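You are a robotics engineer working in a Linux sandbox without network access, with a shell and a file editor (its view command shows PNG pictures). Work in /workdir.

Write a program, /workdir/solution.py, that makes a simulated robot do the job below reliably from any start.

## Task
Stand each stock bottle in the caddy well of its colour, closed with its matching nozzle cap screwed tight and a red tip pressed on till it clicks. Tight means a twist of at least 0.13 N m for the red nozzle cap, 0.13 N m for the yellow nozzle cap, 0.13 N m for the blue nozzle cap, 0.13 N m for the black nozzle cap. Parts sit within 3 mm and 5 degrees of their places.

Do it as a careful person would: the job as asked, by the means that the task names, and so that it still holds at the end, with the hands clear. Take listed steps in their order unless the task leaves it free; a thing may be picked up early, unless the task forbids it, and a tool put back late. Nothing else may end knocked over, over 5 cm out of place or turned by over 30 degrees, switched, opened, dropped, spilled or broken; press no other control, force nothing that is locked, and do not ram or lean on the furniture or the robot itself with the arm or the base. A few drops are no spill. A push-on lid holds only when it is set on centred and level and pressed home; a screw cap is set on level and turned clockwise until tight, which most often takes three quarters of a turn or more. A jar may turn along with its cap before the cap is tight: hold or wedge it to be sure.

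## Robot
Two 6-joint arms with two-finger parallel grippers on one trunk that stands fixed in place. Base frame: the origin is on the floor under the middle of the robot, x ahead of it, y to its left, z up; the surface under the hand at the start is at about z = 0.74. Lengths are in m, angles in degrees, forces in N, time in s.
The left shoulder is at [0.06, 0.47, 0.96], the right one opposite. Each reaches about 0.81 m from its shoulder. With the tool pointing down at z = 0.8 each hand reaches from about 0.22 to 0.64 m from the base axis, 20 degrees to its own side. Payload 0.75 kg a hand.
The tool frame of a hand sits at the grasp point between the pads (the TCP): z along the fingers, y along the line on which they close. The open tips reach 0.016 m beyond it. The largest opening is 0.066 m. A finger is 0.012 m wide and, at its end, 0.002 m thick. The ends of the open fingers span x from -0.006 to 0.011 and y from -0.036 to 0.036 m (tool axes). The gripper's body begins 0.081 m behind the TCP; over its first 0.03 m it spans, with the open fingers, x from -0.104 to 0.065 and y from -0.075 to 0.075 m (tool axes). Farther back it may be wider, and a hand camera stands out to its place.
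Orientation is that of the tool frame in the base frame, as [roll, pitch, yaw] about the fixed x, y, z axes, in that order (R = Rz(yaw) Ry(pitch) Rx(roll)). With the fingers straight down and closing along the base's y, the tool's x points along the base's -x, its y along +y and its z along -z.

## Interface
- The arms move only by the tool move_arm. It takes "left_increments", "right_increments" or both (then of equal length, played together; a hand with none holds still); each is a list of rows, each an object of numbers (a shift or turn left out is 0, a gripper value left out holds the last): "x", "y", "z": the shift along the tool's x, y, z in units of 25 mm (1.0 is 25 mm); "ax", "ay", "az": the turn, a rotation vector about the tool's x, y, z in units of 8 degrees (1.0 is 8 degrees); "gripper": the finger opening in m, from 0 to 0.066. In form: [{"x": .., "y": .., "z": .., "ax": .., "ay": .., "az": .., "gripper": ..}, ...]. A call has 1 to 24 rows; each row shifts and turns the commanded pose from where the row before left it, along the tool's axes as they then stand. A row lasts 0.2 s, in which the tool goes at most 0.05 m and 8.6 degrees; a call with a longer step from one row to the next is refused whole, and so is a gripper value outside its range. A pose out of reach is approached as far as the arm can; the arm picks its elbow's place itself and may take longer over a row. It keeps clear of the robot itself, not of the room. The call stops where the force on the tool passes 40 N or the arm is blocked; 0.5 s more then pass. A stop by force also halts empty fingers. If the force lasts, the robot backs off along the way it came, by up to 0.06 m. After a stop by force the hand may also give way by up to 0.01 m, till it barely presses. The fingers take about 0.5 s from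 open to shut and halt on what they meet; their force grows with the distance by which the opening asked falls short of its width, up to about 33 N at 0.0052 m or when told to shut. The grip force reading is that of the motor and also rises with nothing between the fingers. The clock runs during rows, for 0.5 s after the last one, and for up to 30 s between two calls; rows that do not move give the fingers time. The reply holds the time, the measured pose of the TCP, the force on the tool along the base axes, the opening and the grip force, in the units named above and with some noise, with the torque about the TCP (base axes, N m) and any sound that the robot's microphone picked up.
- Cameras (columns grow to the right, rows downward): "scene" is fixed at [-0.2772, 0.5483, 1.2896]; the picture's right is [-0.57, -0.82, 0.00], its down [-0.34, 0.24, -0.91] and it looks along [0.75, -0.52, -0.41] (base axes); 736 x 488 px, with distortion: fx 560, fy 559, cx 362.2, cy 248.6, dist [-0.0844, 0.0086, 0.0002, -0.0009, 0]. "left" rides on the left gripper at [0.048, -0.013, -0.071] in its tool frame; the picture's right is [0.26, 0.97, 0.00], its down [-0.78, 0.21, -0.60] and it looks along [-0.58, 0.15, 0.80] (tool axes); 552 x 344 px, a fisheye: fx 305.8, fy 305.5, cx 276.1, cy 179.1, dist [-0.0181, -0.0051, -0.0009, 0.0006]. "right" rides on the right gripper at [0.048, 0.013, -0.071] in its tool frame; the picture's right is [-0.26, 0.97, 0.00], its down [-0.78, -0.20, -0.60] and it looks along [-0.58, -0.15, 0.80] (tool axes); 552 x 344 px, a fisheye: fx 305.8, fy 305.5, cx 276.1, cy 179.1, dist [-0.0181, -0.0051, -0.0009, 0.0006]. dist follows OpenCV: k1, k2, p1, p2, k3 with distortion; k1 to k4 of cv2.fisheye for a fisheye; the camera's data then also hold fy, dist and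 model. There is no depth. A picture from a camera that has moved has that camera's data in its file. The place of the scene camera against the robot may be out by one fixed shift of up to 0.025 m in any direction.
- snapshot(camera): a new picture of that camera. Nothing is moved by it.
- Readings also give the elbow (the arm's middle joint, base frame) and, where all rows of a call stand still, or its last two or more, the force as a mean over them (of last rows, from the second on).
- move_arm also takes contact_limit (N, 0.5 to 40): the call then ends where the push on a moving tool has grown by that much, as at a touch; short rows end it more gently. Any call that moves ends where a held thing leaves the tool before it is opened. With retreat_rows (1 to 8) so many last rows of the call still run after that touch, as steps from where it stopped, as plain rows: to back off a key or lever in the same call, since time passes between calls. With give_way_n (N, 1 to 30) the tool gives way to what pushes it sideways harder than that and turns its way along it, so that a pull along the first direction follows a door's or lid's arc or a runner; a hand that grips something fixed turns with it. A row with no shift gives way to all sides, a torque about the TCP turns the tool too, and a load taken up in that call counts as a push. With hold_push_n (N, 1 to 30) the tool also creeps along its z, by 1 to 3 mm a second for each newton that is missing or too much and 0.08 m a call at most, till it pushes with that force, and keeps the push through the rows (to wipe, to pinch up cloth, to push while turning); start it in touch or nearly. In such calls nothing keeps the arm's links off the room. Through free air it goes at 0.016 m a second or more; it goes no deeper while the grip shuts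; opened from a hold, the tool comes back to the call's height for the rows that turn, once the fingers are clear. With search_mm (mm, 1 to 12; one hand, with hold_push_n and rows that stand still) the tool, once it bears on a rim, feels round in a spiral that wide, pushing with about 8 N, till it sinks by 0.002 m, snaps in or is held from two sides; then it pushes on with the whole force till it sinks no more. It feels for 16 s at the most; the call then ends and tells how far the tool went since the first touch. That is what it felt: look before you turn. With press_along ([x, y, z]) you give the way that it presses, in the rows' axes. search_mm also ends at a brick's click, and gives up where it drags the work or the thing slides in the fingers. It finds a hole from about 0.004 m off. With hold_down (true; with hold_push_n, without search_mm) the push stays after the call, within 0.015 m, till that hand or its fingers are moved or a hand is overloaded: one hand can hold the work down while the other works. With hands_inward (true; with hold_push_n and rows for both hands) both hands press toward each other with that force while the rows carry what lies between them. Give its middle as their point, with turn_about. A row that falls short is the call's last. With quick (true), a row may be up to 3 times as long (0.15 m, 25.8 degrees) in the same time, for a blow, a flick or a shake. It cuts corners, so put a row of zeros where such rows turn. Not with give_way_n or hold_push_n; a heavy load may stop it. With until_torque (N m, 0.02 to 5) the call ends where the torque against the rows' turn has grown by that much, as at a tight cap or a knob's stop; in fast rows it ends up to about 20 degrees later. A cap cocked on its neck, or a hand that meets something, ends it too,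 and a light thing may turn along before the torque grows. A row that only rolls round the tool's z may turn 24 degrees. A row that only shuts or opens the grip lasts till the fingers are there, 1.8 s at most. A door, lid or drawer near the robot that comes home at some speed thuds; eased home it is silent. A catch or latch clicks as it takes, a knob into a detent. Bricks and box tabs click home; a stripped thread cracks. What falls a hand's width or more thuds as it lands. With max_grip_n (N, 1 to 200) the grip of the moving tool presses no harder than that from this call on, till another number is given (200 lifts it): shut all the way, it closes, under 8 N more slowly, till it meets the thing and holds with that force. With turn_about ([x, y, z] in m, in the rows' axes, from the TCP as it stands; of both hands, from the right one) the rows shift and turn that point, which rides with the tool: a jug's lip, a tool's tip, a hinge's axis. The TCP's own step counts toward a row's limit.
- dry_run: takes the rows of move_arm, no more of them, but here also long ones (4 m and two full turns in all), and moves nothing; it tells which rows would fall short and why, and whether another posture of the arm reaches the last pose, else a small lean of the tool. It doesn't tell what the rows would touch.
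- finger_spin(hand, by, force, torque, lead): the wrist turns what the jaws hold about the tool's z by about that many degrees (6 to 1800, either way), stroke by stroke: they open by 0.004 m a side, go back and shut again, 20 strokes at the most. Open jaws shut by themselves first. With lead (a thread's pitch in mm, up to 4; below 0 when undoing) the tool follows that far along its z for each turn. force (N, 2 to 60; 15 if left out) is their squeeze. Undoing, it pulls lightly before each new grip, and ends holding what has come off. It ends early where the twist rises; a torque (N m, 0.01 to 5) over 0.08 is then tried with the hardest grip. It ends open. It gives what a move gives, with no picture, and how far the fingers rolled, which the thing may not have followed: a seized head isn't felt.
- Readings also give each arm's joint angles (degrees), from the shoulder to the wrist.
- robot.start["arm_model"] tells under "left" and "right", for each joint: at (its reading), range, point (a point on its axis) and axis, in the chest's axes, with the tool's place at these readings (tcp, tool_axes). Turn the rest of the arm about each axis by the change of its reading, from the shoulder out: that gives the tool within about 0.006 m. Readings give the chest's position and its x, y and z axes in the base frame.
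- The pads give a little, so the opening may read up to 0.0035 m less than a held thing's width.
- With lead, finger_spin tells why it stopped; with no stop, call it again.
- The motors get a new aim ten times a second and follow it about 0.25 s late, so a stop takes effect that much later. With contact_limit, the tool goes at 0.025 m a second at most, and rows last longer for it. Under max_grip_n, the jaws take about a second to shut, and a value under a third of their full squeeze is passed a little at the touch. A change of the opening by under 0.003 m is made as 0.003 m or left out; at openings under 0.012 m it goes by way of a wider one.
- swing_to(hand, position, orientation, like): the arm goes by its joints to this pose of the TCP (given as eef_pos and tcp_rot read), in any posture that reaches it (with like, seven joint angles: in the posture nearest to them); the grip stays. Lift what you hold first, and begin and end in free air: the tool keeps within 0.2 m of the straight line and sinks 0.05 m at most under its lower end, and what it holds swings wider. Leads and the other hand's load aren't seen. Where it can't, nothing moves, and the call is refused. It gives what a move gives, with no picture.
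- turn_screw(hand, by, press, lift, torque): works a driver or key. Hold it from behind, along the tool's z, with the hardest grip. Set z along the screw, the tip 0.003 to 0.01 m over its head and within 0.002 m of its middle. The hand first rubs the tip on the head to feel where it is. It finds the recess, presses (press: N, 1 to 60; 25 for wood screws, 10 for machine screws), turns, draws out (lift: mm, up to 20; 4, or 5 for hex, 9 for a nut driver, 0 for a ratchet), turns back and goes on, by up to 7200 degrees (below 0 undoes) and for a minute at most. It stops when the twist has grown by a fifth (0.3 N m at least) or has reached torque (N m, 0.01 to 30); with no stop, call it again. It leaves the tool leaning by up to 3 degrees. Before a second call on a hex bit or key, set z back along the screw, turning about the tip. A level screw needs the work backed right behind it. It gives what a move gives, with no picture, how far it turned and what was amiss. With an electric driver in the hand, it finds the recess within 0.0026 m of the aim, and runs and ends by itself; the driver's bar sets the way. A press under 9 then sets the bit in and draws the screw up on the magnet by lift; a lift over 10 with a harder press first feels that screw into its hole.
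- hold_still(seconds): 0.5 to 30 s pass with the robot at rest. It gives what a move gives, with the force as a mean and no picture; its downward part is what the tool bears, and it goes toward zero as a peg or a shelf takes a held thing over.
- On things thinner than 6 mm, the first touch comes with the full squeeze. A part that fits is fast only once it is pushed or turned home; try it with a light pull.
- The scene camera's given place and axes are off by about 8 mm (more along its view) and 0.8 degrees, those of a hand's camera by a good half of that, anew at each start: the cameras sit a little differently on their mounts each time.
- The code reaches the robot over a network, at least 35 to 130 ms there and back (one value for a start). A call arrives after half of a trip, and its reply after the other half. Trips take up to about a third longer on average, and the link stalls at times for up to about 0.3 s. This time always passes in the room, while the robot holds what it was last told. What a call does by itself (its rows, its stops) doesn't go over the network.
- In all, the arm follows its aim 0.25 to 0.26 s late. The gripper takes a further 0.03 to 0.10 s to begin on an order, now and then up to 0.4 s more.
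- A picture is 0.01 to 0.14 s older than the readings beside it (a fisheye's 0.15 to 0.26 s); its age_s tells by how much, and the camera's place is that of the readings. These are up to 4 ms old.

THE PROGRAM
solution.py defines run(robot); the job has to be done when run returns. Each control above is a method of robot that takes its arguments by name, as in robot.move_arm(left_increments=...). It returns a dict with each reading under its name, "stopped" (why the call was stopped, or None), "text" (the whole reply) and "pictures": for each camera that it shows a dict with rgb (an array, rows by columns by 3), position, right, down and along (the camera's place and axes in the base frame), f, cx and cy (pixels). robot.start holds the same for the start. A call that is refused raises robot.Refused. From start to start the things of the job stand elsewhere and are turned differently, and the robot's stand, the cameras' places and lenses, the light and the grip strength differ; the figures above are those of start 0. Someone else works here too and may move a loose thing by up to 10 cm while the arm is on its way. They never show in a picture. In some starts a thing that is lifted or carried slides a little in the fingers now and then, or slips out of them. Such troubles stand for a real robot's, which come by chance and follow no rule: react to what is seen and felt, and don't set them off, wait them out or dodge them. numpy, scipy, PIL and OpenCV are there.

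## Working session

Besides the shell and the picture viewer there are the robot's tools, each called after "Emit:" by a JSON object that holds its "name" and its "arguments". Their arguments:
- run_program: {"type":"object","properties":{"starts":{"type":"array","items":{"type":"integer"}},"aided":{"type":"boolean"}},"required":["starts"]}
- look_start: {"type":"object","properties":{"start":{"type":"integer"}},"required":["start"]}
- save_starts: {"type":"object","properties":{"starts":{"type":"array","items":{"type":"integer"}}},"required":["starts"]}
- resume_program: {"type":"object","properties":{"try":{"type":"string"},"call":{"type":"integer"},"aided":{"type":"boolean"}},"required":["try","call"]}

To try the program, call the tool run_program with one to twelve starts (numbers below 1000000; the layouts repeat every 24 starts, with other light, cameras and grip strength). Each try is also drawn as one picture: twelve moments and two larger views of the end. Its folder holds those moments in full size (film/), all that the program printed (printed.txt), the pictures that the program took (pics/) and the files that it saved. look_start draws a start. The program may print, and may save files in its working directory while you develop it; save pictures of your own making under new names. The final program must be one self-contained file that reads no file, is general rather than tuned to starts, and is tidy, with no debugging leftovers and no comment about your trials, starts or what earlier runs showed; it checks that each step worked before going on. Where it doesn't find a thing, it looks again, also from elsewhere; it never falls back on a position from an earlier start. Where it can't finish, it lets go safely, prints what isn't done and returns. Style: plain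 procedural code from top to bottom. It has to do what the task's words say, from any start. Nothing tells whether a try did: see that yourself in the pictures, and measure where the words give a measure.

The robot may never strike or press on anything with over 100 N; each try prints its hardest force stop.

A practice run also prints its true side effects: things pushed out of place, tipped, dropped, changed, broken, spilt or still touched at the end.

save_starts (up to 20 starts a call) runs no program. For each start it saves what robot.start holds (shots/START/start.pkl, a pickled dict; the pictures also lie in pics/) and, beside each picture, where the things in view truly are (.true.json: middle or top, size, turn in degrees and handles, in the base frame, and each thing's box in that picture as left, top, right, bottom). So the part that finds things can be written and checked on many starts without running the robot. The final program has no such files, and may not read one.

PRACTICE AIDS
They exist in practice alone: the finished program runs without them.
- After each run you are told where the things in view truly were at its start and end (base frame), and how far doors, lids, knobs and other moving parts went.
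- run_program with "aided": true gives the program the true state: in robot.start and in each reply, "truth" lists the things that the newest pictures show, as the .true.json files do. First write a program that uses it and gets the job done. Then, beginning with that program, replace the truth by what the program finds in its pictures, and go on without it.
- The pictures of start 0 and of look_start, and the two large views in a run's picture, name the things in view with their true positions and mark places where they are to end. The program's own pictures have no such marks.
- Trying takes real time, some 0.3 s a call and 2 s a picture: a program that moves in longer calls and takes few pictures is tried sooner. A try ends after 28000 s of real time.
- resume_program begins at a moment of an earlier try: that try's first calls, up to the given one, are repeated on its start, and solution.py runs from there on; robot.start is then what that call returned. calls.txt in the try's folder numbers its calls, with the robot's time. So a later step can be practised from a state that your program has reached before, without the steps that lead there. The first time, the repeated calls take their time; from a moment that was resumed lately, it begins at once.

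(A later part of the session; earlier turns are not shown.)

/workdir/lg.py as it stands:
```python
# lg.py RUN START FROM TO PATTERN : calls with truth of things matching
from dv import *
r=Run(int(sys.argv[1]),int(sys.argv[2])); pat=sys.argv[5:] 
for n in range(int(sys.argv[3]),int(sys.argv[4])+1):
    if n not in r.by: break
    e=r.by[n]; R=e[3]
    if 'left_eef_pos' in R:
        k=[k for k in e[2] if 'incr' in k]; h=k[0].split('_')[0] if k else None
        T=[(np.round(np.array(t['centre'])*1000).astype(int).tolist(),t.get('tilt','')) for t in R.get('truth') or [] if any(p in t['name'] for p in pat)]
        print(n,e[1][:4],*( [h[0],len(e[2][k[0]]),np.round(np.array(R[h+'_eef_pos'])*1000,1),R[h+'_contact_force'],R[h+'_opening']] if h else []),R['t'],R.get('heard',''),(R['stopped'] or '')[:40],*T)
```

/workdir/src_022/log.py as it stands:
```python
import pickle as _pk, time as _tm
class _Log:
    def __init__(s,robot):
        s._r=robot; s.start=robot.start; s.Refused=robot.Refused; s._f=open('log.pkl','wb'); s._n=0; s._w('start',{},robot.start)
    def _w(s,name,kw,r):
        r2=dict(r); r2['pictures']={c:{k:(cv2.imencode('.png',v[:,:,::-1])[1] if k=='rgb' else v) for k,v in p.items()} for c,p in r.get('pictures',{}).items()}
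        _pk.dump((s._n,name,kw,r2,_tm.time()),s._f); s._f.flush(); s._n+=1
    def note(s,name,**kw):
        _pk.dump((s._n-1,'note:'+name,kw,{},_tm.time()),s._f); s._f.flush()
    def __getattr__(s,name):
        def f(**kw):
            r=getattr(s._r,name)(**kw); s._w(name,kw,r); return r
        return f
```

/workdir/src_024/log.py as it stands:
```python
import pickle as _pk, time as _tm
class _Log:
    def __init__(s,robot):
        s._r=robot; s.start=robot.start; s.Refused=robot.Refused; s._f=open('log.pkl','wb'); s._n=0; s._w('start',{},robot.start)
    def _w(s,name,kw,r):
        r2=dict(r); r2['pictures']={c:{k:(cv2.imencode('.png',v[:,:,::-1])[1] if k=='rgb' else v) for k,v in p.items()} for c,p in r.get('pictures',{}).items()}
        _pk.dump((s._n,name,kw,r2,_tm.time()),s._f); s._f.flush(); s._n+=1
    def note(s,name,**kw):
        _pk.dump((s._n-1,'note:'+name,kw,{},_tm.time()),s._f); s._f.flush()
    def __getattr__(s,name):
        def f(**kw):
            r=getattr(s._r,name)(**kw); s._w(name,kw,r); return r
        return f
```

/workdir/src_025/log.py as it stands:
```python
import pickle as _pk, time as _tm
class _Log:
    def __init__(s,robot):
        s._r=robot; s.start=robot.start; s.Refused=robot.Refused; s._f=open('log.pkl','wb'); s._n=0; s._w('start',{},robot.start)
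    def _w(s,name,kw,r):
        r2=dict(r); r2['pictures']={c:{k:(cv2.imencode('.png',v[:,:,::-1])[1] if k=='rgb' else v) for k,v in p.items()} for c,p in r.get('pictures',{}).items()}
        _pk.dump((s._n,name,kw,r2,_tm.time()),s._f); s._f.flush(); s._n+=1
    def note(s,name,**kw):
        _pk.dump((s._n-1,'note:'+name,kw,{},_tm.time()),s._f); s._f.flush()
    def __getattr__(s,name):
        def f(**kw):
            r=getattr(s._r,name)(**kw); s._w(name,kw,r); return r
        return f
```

Emit:
{"name": "run_program", "arguments": {"starts": [994,1018,1042,1066,1090,1114,1138,1162], "aided": true}}

```text
start 994: the program ran to its end; ended at 724 s after 338 calls; force stops 0; side effects: none; picture: runs/027_start994/film.png
truly, at the start (base frame, m): bottle caddy middle [0.543, -0.015, 0.773], turned -90.0 degrees; red stock bottle middle [0.58, 0.302, 0.83], turned 13.0 degrees; yellow stock bottle middle [0.412, 0.293, 0.83], turned -131.0 degrees; blue stock bottle middle [0.555, 0.189, 0.83], turned -86.0 degrees; black stock bottle middle [0.423, 0.169, 0.83], turned -131.0 degrees; red nozzle cap middle [0.368, -0.306, 0.757], turned 133.0 degrees; red nozzle tip middle [0.384, -0.024, 0.746], turned 134.0 degrees; yellow nozzle cap middle [0.353, -0.219, 0.757], turned -30.0 degrees; red nozzle tip middle [0.468, 0.003, 0.755], turned -70.0 degrees; blue nozzle cap middle [0.455, -0.289, 0.766], turned -102.0 degrees; red nozzle tip middle [0.415, 0.006, 0.755], turned 43.0 degrees; black nozzle cap middle [0.579, -0.249, 0.766], turned -49.0 degrees; red nozzle tip middle [0.622, 0.115, 0.746], turned 30.0 degrees; grey work board middle [0.505, -0.015, 0.744], turned -90.0 degrees
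truly, at the end (base frame, m): bottle caddy middle [0.525, -0.013, 0.773], turned -83.0 degrees; red stock bottle middle [0.519, 0.1, 0.838], turned 55.0 degrees; yellow stock bottle middle [0.529, 0.025, 0.838], turned -38.0 degrees; blue stock bottle middle [0.536, -0.048, 0.838], turned -143.0 degrees; black stock bottle middle [0.547, -0.124, 0.838], turned -150.0 degrees; red nozzle cap middle [0.368, -0.306, 0.757], turned 133.0 degrees; red nozzle tip middle [0.384, -0.024, 0.746], turned 134.0 degrees; yellow nozzle cap middle [0.353, -0.219, 0.757], turned -30.0 degrees; red nozzle tip middle [0.341, 0.052, 0.746], turned 82.0 degrees; blue nozzle cap middle [0.455, -0.289, 0.766], turned -102.0 degrees; red nozzle tip middle [0.416, 0.004, 0.755], turned -38.0 degrees; black nozzle cap middle [0.579, -0.249, 0.766], turned -49.0 degrees; red nozzle tip middle [0.349, -0.056, 0.746], turned 4.0 degrees
tip taken
red in
Not done: the red bottle.
END t=724 3 of 4

start 1018: the program ran to its end; ended at 165 s after 67 calls; force stops 0; side effects: none; picture: runs/027_start1018/film.png
truly, at the start (base frame, m): bottle caddy middle [0.543, -0.015, 0.773], turned -90.0 degrees; red stock bottle middle [0.58, 0.302, 0.83], turned 13.0 degrees; yellow stock bottle middle [0.412, 0.293, 0.83], turned -131.0 degrees; blue stock bottle middle [0.555, 0.189, 0.83], turned -86.0 degrees; black stock bottle middle [0.423, 0.169, 0.83], turned -131.0 degrees; red nozzle cap middle [0.368, -0.306, 0.757], turned 133.0 degrees; red nozzle tip middle [0.384, -0.024, 0.746], turned 134.0 degrees; yellow nozzle cap middle [0.353, -0.219, 0.757], turned -30.0 degrees; red nozzle tip middle [0.468, 0.003, 0.755], turned -70.0 degrees; blue nozzle cap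 middle [0.455, -0.289, 0.766], turned -102.0 degrees; red nozzle tip middle [0.415, 0.006, 0.755], turned 43.0 degrees; black nozzle cap middle [0.579, -0.249, 0.766], turned -49.0 degrees; red nozzle tip middle [0.622, 0.115, 0.746], turned 30.0 degrees; grey work board middle [0.505, -0.015, 0.744], turned -90.0 degrees
truly, at the end (base frame, m): bottle caddy middle [0.543, -0.015, 0.773], turned -90.0 degrees; red stock bottle middle [0.58, 0.302, 0.83], turned 13.0 degrees; yellow stock bottle middle [0.412, 0.293, 0.83], turned -131.0 degrees; blue stock bottle middle [0.555, 0.189, 0.83], turned -86.0 degrees; black stock bottle middle [0.434, 0.167, 0.83], turned -132.0 degrees; red nozzle cap middle [0.368, -0.306, 0.757], turned 133.0 degrees; red nozzle tip middle [0.384, -0.024, 0.746], turned 134.0 degrees; yellow nozzle cap middle [0.353, -0.219, 0.757], turned -30.0 degrees; red nozzle tip middle [0.47, 0.003, 0.755], turned 11.0 degrees; blue nozzle cap middle [0.455, -0.289, 0.766], turned -102.0 degrees; red nozzle tip middle [0.416, 0.004, 0.755], turned -38.0 degrees; black nozzle cap middle [0.579, -0.249, 0.766], turned -49.0 degrees; red nozzle tip middle [0.622, 0.115, 0.746], turned 30.0 degrees
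Trouble the black bottle has slipped out of the fingers
Not done: the red bottle.
Not done: the yellow bottle.
Not done: the blue bottle.
Not done: the black bottle.
END t=165 0 of 4

start 1042: the program ran to its end; ended at 754 s after 355 calls; force stops 0; side effects: none; picture: runs/027_start1042/film.png
truly, at the start (base frame, m): bottle caddy middle [0.543, -0.015, 0.773], turned -90.0 degrees; red stock bottle middle [0.58, 0.302, 0.83], turned 13.0 degrees; yellow stock bottle middle [0.412, 0.293, 0.83], turned -131.0 degrees; blue stock bottle middle [0.555, 0.189, 0.83], turned -86.0 degrees; black stock bottle middle [0.423, 0.169, 0.83], turned -131.0 degrees; red nozzle cap middle [0.368, -0.306, 0.757], turned 133.0 degrees; red nozzle tip middle [0.384, -0.024, 0.746], turned 134.0 degrees; yellow nozzle cap middle [0.353, -0.219, 0.757], turned -30.0 degrees; red nozzle tip middle [0.468, 0.003, 0.755], turned -70.0 degrees; blue nozzle cap middle [0.455, -0.289, 0.766], turned -102.0 degrees; red nozzle tip middle [0.415, 0.006, 0.755], turned 43.0 degrees; black nozzle cap middle [0.579, -0.249, 0.766], turned -49.0 degrees; red nozzle tip middle [0.622, 0.115, 0.746], turned 30.0 degrees; grey work board middle [0.505, -0.015, 0.744], turned -90.0 degrees
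truly, at the end (base frame, m): bottle caddy middle [0.525, -0.012, 0.773], turned -83.0 degrees; red stock bottle middle [0.52, 0.1, 0.838], turned 28.0 degrees; yellow stock bottle middle [0.528, 0.026, 0.838], turned -41.0 degrees; blue stock bottle middle [0.536, -0.049, 0.838], turned -149.0 degrees; black stock bottle middle [0.547, -0.124, 0.838], turned -152.0 degrees; red nozzle cap middle [0.368, -0.306, 0.757], turned 133.0 degrees; red nozzle tip middle [0.384, -0.024, 0.746], turned 134.0 degrees; yellow nozzle cap middle [0.353, -0.219, 0.757], turned -30.0 degrees; red nozzle tip middle [0.345, 0.053, 0.746], turned 81.0 degrees; blue nozzle cap middle [0.455, -0.289, 0.766], turned -102.0 degrees; red nozzle tip middle [0.416, 0.004, 0.755], turned -38.0 degrees; black nozzle cap middle [0.579, -0.249, 0.766], turned -49.0 degrees; red nozzle tip middle [0.347, -0.06, 0.746], turned 7.0 degrees
tip taken
red in
Not done: the red bottle.
END t=754 3 of 4

start 1066: the program ran to its end; ended at 699 s after 330 calls; force stops 0; side effects: none; picture: runs/027_start1066/film.png
truly, at the start (base frame, m): bottle caddy middle [0.543, -0.015, 0.773], turned -90.0 degrees; red stock bottle middle [0.58, 0.302, 0.83], turned 13.0 degrees; yellow stock bottle middle [0.412, 0.293, 0.83], turned -131.0 degrees; blue stock bottle middle [0.555, 0.189, 0.83], turned -86.0 degrees; black stock bottle middle [0.423, 0.169, 0.83], turned -131.0 degrees; red nozzle cap middle [0.368, -0.306, 0.757], turned 133.0 degrees; red nozzle tip middle [0.384, -0.024, 0.746], turned 134.0 degrees; yellow nozzle cap middle [0.353, -0.219, 0.757], turned -30.0 degrees; red nozzle tip middle [0.468, 0.003, 0.755], turned -70.0 degrees; blue nozzle cap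 middle [0.455, -0.289, 0.766], turned -102.0 degrees; red nozzle tip middle [0.415, 0.006, 0.755], turned 43.0 degrees; black nozzle cap middle [0.579, -0.249, 0.766], turned -49.0 degrees; red nozzle tip middle [0.622, 0.115, 0.746], turned 30.0 degrees; grey work board middle [0.505, -0.015, 0.744], turned -90.0 degrees
truly, at the end (base frame, m): bottle caddy middle [0.521, -0.016, 0.773], turned -81.0 degrees; red stock bottle middle [0.512, 0.096, 0.838], turned 19.0 degrees; yellow stock bottle middle [0.524, 0.022, 0.838], turned -39.0 degrees; blue stock bottle middle [0.534, -0.051, 0.838], turned -148.0 degrees; black stock bottle middle [0.545, -0.126, 0.838], turned -147.0 degrees; red nozzle cap middle [0.368, -0.306, 0.757], turned 133.0 degrees; red nozzle tip middle [0.384, -0.024, 0.746], turned 134.0 degrees; yellow nozzle cap middle [0.353, -0.219, 0.757], turned -30.0 degrees; red nozzle tip middle [0.343, 0.052, 0.746], turned 86.0 degrees; blue nozzle cap middle [0.455, -0.289, 0.766], turned -102.0 degrees; red nozzle tip middle [0.416, 0.004, 0.755], turned -38.0 degrees; black nozzle cap middle [0.579, -0.249, 0.766], turned -49.0 degrees; red nozzle tip middle [0.341, -0.053, 0.746], turned 6.0 degrees
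tip taken
red in
Not done: the red bottle.
END t=699 3 of 4

start 1090: the program ran to its end; ended at 711 s after 339 calls; force stops 0; side effects: none; picture: runs/027_start1090/film.png
truly, at the start (base frame, m): bottle caddy middle [0.543, -0.015, 0.773], turned -90.0 degrees; red stock bottle middle [0.58, 0.302, 0.83], turned 13.0 degrees; yellow stock bottle middle [0.412, 0.293, 0.83], turned -131.0 degrees; blue stock bottle middle [0.555, 0.189, 0.83], turned -86.0 degrees; black stock bottle middle [0.423, 0.169, 0.83], turned -131.0 degrees; red nozzle cap middle [0.368, -0.306, 0.757], turned 133.0 degrees; red nozzle tip middle [0.384, -0.024, 0.746], turned 134.0 degrees; yellow nozzle cap middle [0.353, -0.219, 0.757], turned -30.0 degrees; red nozzle tip middle [0.468, 0.003, 0.755], turned -70.0 degrees; blue nozzle cap middle [0.455, -0.289, 0.766], turned -102.0 degrees; red nozzle tip middle [0.415, 0.006, 0.755], turned 43.0 degrees; black nozzle cap middle [0.579, -0.249, 0.766], turned -49.0 degrees; red nozzle tip middle [0.622, 0.115, 0.746], turned 30.0 degrees; grey work board middle [0.505, -0.015, 0.744], turned -90.0 degrees
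truly, at the end (base frame, m): bottle caddy middle [0.526, -0.012, 0.773], turned -83.0 degrees; red stock bottle middle [0.52, 0.102, 0.838], turned 30.0 degrees; yellow stock bottle middle [0.529, 0.025, 0.838], turned -47.0 degrees; blue stock bottle middle [0.537, -0.048, 0.838], turned -165.0 degrees; black stock bottle middle [0.546, -0.123, 0.838], turned -151.0 degrees; red nozzle cap middle [0.368, -0.306, 0.757], turned 133.0 degrees; red nozzle tip middle [0.384, -0.024, 0.746], turned 134.0 degrees; yellow nozzle cap middle [0.353, -0.219, 0.757], turned -30.0 degrees; red nozzle tip middle [0.344, 0.051, 0.746], turned -82.0 degrees; blue nozzle cap middle [0.455, -0.289, 0.766], turned -102.0 degrees; red nozzle tip middle [0.416, 0.004, 0.755], turned -38.0 degrees; black nozzle cap middle [0.579, -0.249, 0.766], turned -49.0 degrees; red nozzle tip middle [0.343, -0.052, 0.746], turned 7.0 degrees
tip taken
red in
Not done: the red bottle.
END t=711 3 of 4

start 1114: the program ran to its end; ended at 246 s after 107 calls; force stops 0; side effects: none; picture: runs/027_start1114/film.png
truly, at the start (base frame, m): bottle caddy middle [0.543, -0.015, 0.773], turned -90.0 degrees; red stock bottle middle [0.58, 0.302, 0.83], turned 13.0 degrees; yellow stock bottle middle [0.412, 0.293, 0.83], turned -131.0 degrees; blue stock bottle middle [0.555, 0.189, 0.83], turned -86.0 degrees; black stock bottle middle [0.423, 0.169, 0.83], turned -131.0 degrees; red nozzle cap middle [0.368, -0.306, 0.757], turned 133.0 degrees; red nozzle tip middle [0.384, -0.024, 0.746], turned 134.0 degrees; yellow nozzle cap middle [0.353, -0.219, 0.757], turned -30.0 degrees; red nozzle tip middle [0.468, 0.003, 0.755], turned -70.0 degrees; blue nozzle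 cap middle [0.455, -0.289, 0.766], turned -102.0 degrees; red nozzle tip middle [0.415, 0.006, 0.755], turned 43.0 degrees; black nozzle cap middle [0.579, -0.249, 0.766], turned -49.0 degrees; red nozzle tip middle [0.622, 0.115, 0.746], turned 30.0 degrees; grey work board middle [0.505, -0.015, 0.744], turned -90.0 degrees
truly, at the end (base frame, m): bottle caddy middle [0.543, -0.015, 0.773], turned -90.0 degrees; red stock bottle middle [0.58, 0.302, 0.83], turned 13.0 degrees; yellow stock bottle middle [0.412, 0.293, 0.83], turned -131.0 degrees; blue stock bottle middle [0.359, -0.111, 0.821], turned -166.0 degrees; black stock bottle middle [0.55, -0.128, 0.838], turned -160.0 degrees; red nozzle cap middle [0.368, -0.306, 0.757], turned 133.0 degrees; red nozzle tip middle [0.384, -0.024, 0.746], turned 134.0 degrees; yellow nozzle cap middle [0.353, -0.219, 0.757], turned -30.0 degrees; red nozzle tip middle [0.47, 0.003, 0.755], turned 11.0 degrees; blue nozzle cap middle [0.455, -0.289, 0.766], turned -102.0 degrees; red nozzle tip middle [0.416, 0.005, 0.755], turned -38.0 degrees; black nozzle cap middle [0.579, -0.249, 0.766], turned -49.0 degrees; red nozzle tip middle [0.622, 0.115, 0.746], turned 30.0 degrees
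Trouble there is no way to put the blue bottle in its place
Not done: the red bottle.
Not done: the yellow bottle.
Not done: the blue bottle.
END t=246 1 of 4

start 1138: the program ran to its end; ended at 711 s after 321 calls; force stops 0; side effects: none; picture: runs/027_start1138/film.png
truly, at the start (base frame, m): bottle caddy middle [0.543, -0.015, 0.773], turned -90.0 degrees; red stock bottle middle [0.58, 0.302, 0.83], turned 13.0 degrees; yellow stock bottle middle [0.412, 0.293, 0.83], turned -131.0 degrees; blue stock bottle middle [0.555, 0.189, 0.83], turned -86.0 degrees; black stock bottle middle [0.423, 0.169, 0.83], turned -131.0 degrees; red nozzle cap middle [0.368, -0.306, 0.757], turned 133.0 degrees; red nozzle tip middle [0.384, -0.024, 0.746], turned 134.0 degrees; yellow nozzle cap middle [0.353, -0.219, 0.757], turned -30.0 degrees; red nozzle tip middle [0.468, 0.003, 0.755], turned -70.0 degrees; blue nozzle cap middle [0.455, -0.289, 0.766], turned -102.0 degrees; red nozzle tip middle [0.415, 0.006, 0.755], turned 43.0 degrees; black nozzle cap middle [0.579, -0.249, 0.766], turned -49.0 degrees; red nozzle tip middle [0.622, 0.115, 0.746], turned 30.0 degrees; grey work board middle [0.505, -0.015, 0.744], turned -90.0 degrees
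truly, at the end (base frame, m): bottle caddy middle [0.524, -0.012, 0.773], turned -83.0 degrees; red stock bottle middle [0.518, 0.1, 0.838], turned 26.0 degrees; yellow stock bottle middle [0.528, 0.025, 0.838], turned -39.0 degrees; blue stock bottle middle [0.537, -0.048, 0.838], turned -148.0 degrees; black stock bottle middle [0.545, -0.123, 0.838], turned -148.0 degrees; red nozzle cap middle [0.368, -0.306, 0.757], turned 133.0 degrees; red nozzle tip middle [0.384, -0.024, 0.746], turned 134.0 degrees; yellow nozzle cap middle [0.353, -0.219, 0.757], turned -30.0 degrees; red nozzle tip middle [0.342, 0.055, 0.746], turned 80.0 degrees; blue nozzle cap middle [0.455, -0.289, 0.766], turned -102.0 degrees; red nozzle tip middle [0.416, 0.004, 0.755], turned -38.0 degrees; black nozzle cap middle [0.579, -0.249, 0.766], turned -49.0 degrees; red nozzle tip middle [0.342, -0.055, 0.746], turned 7.0 degrees
tip taken
red in
Not done: the red bottle.
END t=711 3 of 4

start 1162: the program ran to its end; ended at 250 s after 113 calls; force stops 0; side effects: none; picture: runs/027_start1162/film.png
truly, at the start (base frame, m): bottle caddy middle [0.543, -0.015, 0.773], turned -90.0 degrees; red stock bottle middle [0.58, 0.302, 0.83], turned 13.0 degrees; yellow stock bottle middle [0.412, 0.293, 0.83], turned -131.0 degrees; blue stock bottle middle [0.555, 0.189, 0.83], turned -86.0 degrees; black stock bottle middle [0.423, 0.169, 0.83], turned -131.0 degrees; red nozzle cap middle [0.368, -0.306, 0.757], turned 133.0 degrees; red nozzle tip middle [0.384, -0.024, 0.746], turned 134.0 degrees; yellow nozzle cap middle [0.353, -0.219, 0.757], turned -30.0 degrees; red nozzle tip middle [0.468, 0.003, 0.755], turned -70.0 degrees; blue nozzle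 cap middle [0.455, -0.289, 0.766], turned -102.0 degrees; red nozzle tip middle [0.415, 0.006, 0.755], turned 43.0 degrees; black nozzle cap middle [0.579, -0.249, 0.766], turned -49.0 degrees; red nozzle tip middle [0.622, 0.115, 0.746], turned 30.0 degrees; grey work board middle [0.505, -0.015, 0.744], turned -90.0 degrees
truly, at the end (base frame, m): bottle caddy middle [0.543, -0.015, 0.773], turned -90.0 degrees; red stock bottle middle [0.58, 0.302, 0.83], turned 13.0 degrees; yellow stock bottle middle [0.412, 0.293, 0.83], turned -131.0 degrees; blue stock bottle middle [0.36, -0.113, 0.821], turned -167.0 degrees; black stock bottle middle [0.55, -0.128, 0.838], turned -159.0 degrees; red nozzle cap middle [0.368, -0.306, 0.757], turned 133.0 degrees; red nozzle tip middle [0.384, -0.024, 0.746], turned 134.0 degrees; yellow nozzle cap middle [0.353, -0.219, 0.757], turned -30.0 degrees; red nozzle tip middle [0.47, 0.003, 0.755], turned 11.0 degrees; blue nozzle cap middle [0.455, -0.289, 0.766], turned -102.0 degrees; red nozzle tip middle [0.413, 0.007, 0.755], turned 123.0 degrees; black nozzle cap middle [0.579, -0.249, 0.766], turned -49.0 degrees; red nozzle tip middle [0.622, 0.115, 0.746], turned 30.0 degrees
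Trouble there is no way to put the blue bottle in its place
Not done: the red bottle.
Not done: the yellow bottle.
Not done: the blue bottle.
END t=250 1 of 4
```

```bash
cd /workdir
for s in 1114 1162; do tail -32 runs/027_start$s/trace.txt | grep -v "fit " | cut -c1-170 | head -16; echo; done; for s in 994 1066 1138; do grep -A22 swing_caddy runs/027_start$s/trace.txt | grep -v " fit " | cut -c1-150 | head -12; done; ./py lg.py 27 1066 $(grep swing_caddy runs/027_start1066/trace.txt | awk '{print $1, $1+14}') caddy | cut -c1-150
```

```text
0 0  survey
54 109  take_stock
54 109   stock missing []
54 109  stand_in_well black bottle3
54 109 . grasp black bottle3
62 152 ..  shut right [130. -84. 6.0 65] cost 0.8 e [-3.2 -0.2  0.1] F[-3.1 -6.3  2.6] o49.5   32.9
63 155 . aim right black bottle3
66 161 .. side_shots right
71 173 ..  grip black bottle [66] (array([1. , 0.5, 2.5]), np.float64(0.9))
71 173 ..  caddy [66, 70] [-1.   0.7 -0.1] 0.93
71 173 ..  caddy [70] [ 0. -0. -0.] 0.93
71 173 ..  grip black bottle [66, 70] (array([-0.2, -0.6, -0. ]), np.float64(1.0))
73 178 .  near e [ 0.1  0.1 -0.7] 0.3 F[ 0.7  0.5 -0.4] o49.5  
74 180 .  bear () e [-1.   0.3 27.9] 0.4 F[-2.4 -1.5 -0.3] o49.5  
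75 183 .  bear (2, 4, 4) e [-1.5  0.3 -1.9] 0.7 F[-0.7 -0.1  4.6] o49.5  
75 183 . let_go right

0 0  survey
54 109  take_stock
54 109   stock missing []
54 109  stand_in_well black bottle3
54 109 . grasp black bottle3
63 153 ..  shut right [129. -85. 6.0 65] cost 0.8 e [-1.   0.4 -0.9] F[ 3.9  5.4 -0.6] o49.6   32.8
64 155 . aim right black bottle3
67 161 .. side_shots right
72 173 ..  grip black bottle [67] (array([1.8, 0.7, 0.4]), np.float64(0.9))
72 173 ..  caddy [67, 71] [-0.7 -0.7  0.1] 0.88
72 173 ..  caddy [71] [ 0. -0. -0.] 0.87
72 173 ..  grip black bottle [67, 71] (array([ 0.5,  0.1, -1. ]), np.float64(1.1))
75 179 .  near e [ 0.1  0.1 -0.6] 0.5 F[-0.7 -0.8 -5.4] o49.6  
76 181 .  bear () e [ 0.4 -0.6 29.6] 0.4 F[-4.3 -2.7 -0.2] o49.6  
77 184 .  bear (2, 4, 4) e [-0.7  0.5 -2.9] 0.7 F[-1.2  0.1  4.1] o49.6  
77 184 . let_go right

206 464  swing_caddy left
212 473 .  near e [-0.4 -0.8 -0.6] 0.2 F[ 6.9 -3.5 -0.9] o45.8  
217 482 . let_go left
222 493 . survey
275 602 .  caddy [226, 230, 233, 236, 239, 242, 245, 248, 254, 258, 261, 264, 267, 270, 273] [-4.1  4.4 -0.7] 0.99
275 602  caddy now [524.8  -9.  797.2] -82.18790945851819
275 602  grasp red tip11
196 445  swing_caddy left
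203 455 .  near e [-0.  -0.3  1.2] 0.2 F[ 6.3 -3.7 -1.4] o45.8  
209 464 . let_go left
214 475 . survey
267 581 .  caddy [218, 222, 225, 228, 231, 234, 237, 240, 246, 250, 253, 256, 259, 262, 265] [-4.7  1.9  0.1] 0.98
267 581  caddy now [520.5 -12.9 797.1] -80.62864201160389
267 581  grasp red tip11
199 459  swing_caddy left
204 467 .  near e [-0.5 -0.4 -0.4] 0.2 F[-3.8  3.   0.8] o46.4  
207 473 . let_go left
212 485 . survey
265 593 .  caddy [216, 220, 223, 226, 229, 232, 235, 238, 244, 248, 251, 254, 257, 260, 263] [-3.9  4.8  0.3] 0.99
265 593  caddy now [524.1  -9.8 797.2] -82.41964814877099
265 593  grasp red tip11
196 move l 16 [ 240.2  416.1 1079.1] [1.3, -2.1, 2.5] 0.0218 445.0   ([543, -15, 773], 0)
197 move l 1 [ 239.8  416.2 1078.9] [2.2, -2.3, 0.9] 0.0458 446.2   ([543, -15, 773], 0)
198 move l 18 [509.5 115.1 841.2] [-5.2, 3.4, 0.1] 0.0458 450.4   ([543, -15, 773], 0)
199 move l 1 [510.3 111.4 828.9] [-4.6, 3.4, 1.0] 0.0458 451.2   ([543, -15, 773], 0)
200 move l 1 [509.7 109.4 826.2] [0.5, -0.4, 1.6] 0.0458 452.0   ([543, -15, 773], 0)
201 move l 2 [509.1 109.5 822.4] [-4.7, 2.7, 1.3] 0.0458 453.0   ([543, -15, 773], 0)
202 move l 2 [509.7 109.8 822.4] [5.5, -4.3, -1.4] 0.0458 453.9   ([543, -15, 773], 0)
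203 move l 2 [510.1 110.2 826. ] [6.3, -3.7, -1.4] 0.0458 454.9   ([543, -15, 773], 0)
204 move l 8 [511.3 105.6 796.2] [-5.0, 3.3, 1.5] 0.0458 457.1   ([543, -15, 773], 0)
205 move l 1 [510.2 101.9 797.3] [-1.6, 2.3, 4.4] 0.025 458.1   ([542, -15, 773], 0)
206 move l 12 [482.   99.3 797.5] [5.4, -3.1, -0.6] 0.0254 461.0   ([526, -12, 773], 0)
207 move l 2 [481.8  99.1 797.4] [5.1, 3.4, 5.6] 0.0257 462.0   ([526, -12, 773], 0)
208 move l 2 [481.6  98.8 797.6] [8.7, 2.3, 8.1] 0.0257 462.9   ([526, -12, 773], 0)
209 move l 2 [472.7  93.  797.4] [4.0, 6.9, 7.3] 0.0252 463.9   ([521, -16, 773], 0)
210 move l 2 [472.7  93.2 797.3] [-0.5, 0.5, 2.9] 0.0252 464.9   ([521, -16, 773], 0)
```

```bash
cd /workdir && wc -l src/*.py && cat mk.sh
```

```text
   193 src/a_base.py
   223 src/b_motion.py
   170 src/c_camera.py
   207 src/d_calib.py
   259 src/e_things.py
   292 src/f_plan.py
   283 src/g_look.py
   249 src/h_handle.py
   371 src/i_job.py
    44 src/kin0.py
    13 src/log.py
   160 src/old_a_base.py
  2464 total
#!/bin/bash
# ./mk.sh [extra files]: development build
cd /workdir; cat src/[a-i]_*.py src/log.py exp/dbg.py "$@" > solution.py; python3 -c "import ast;ast.parse(open('solution.py').read())"
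```

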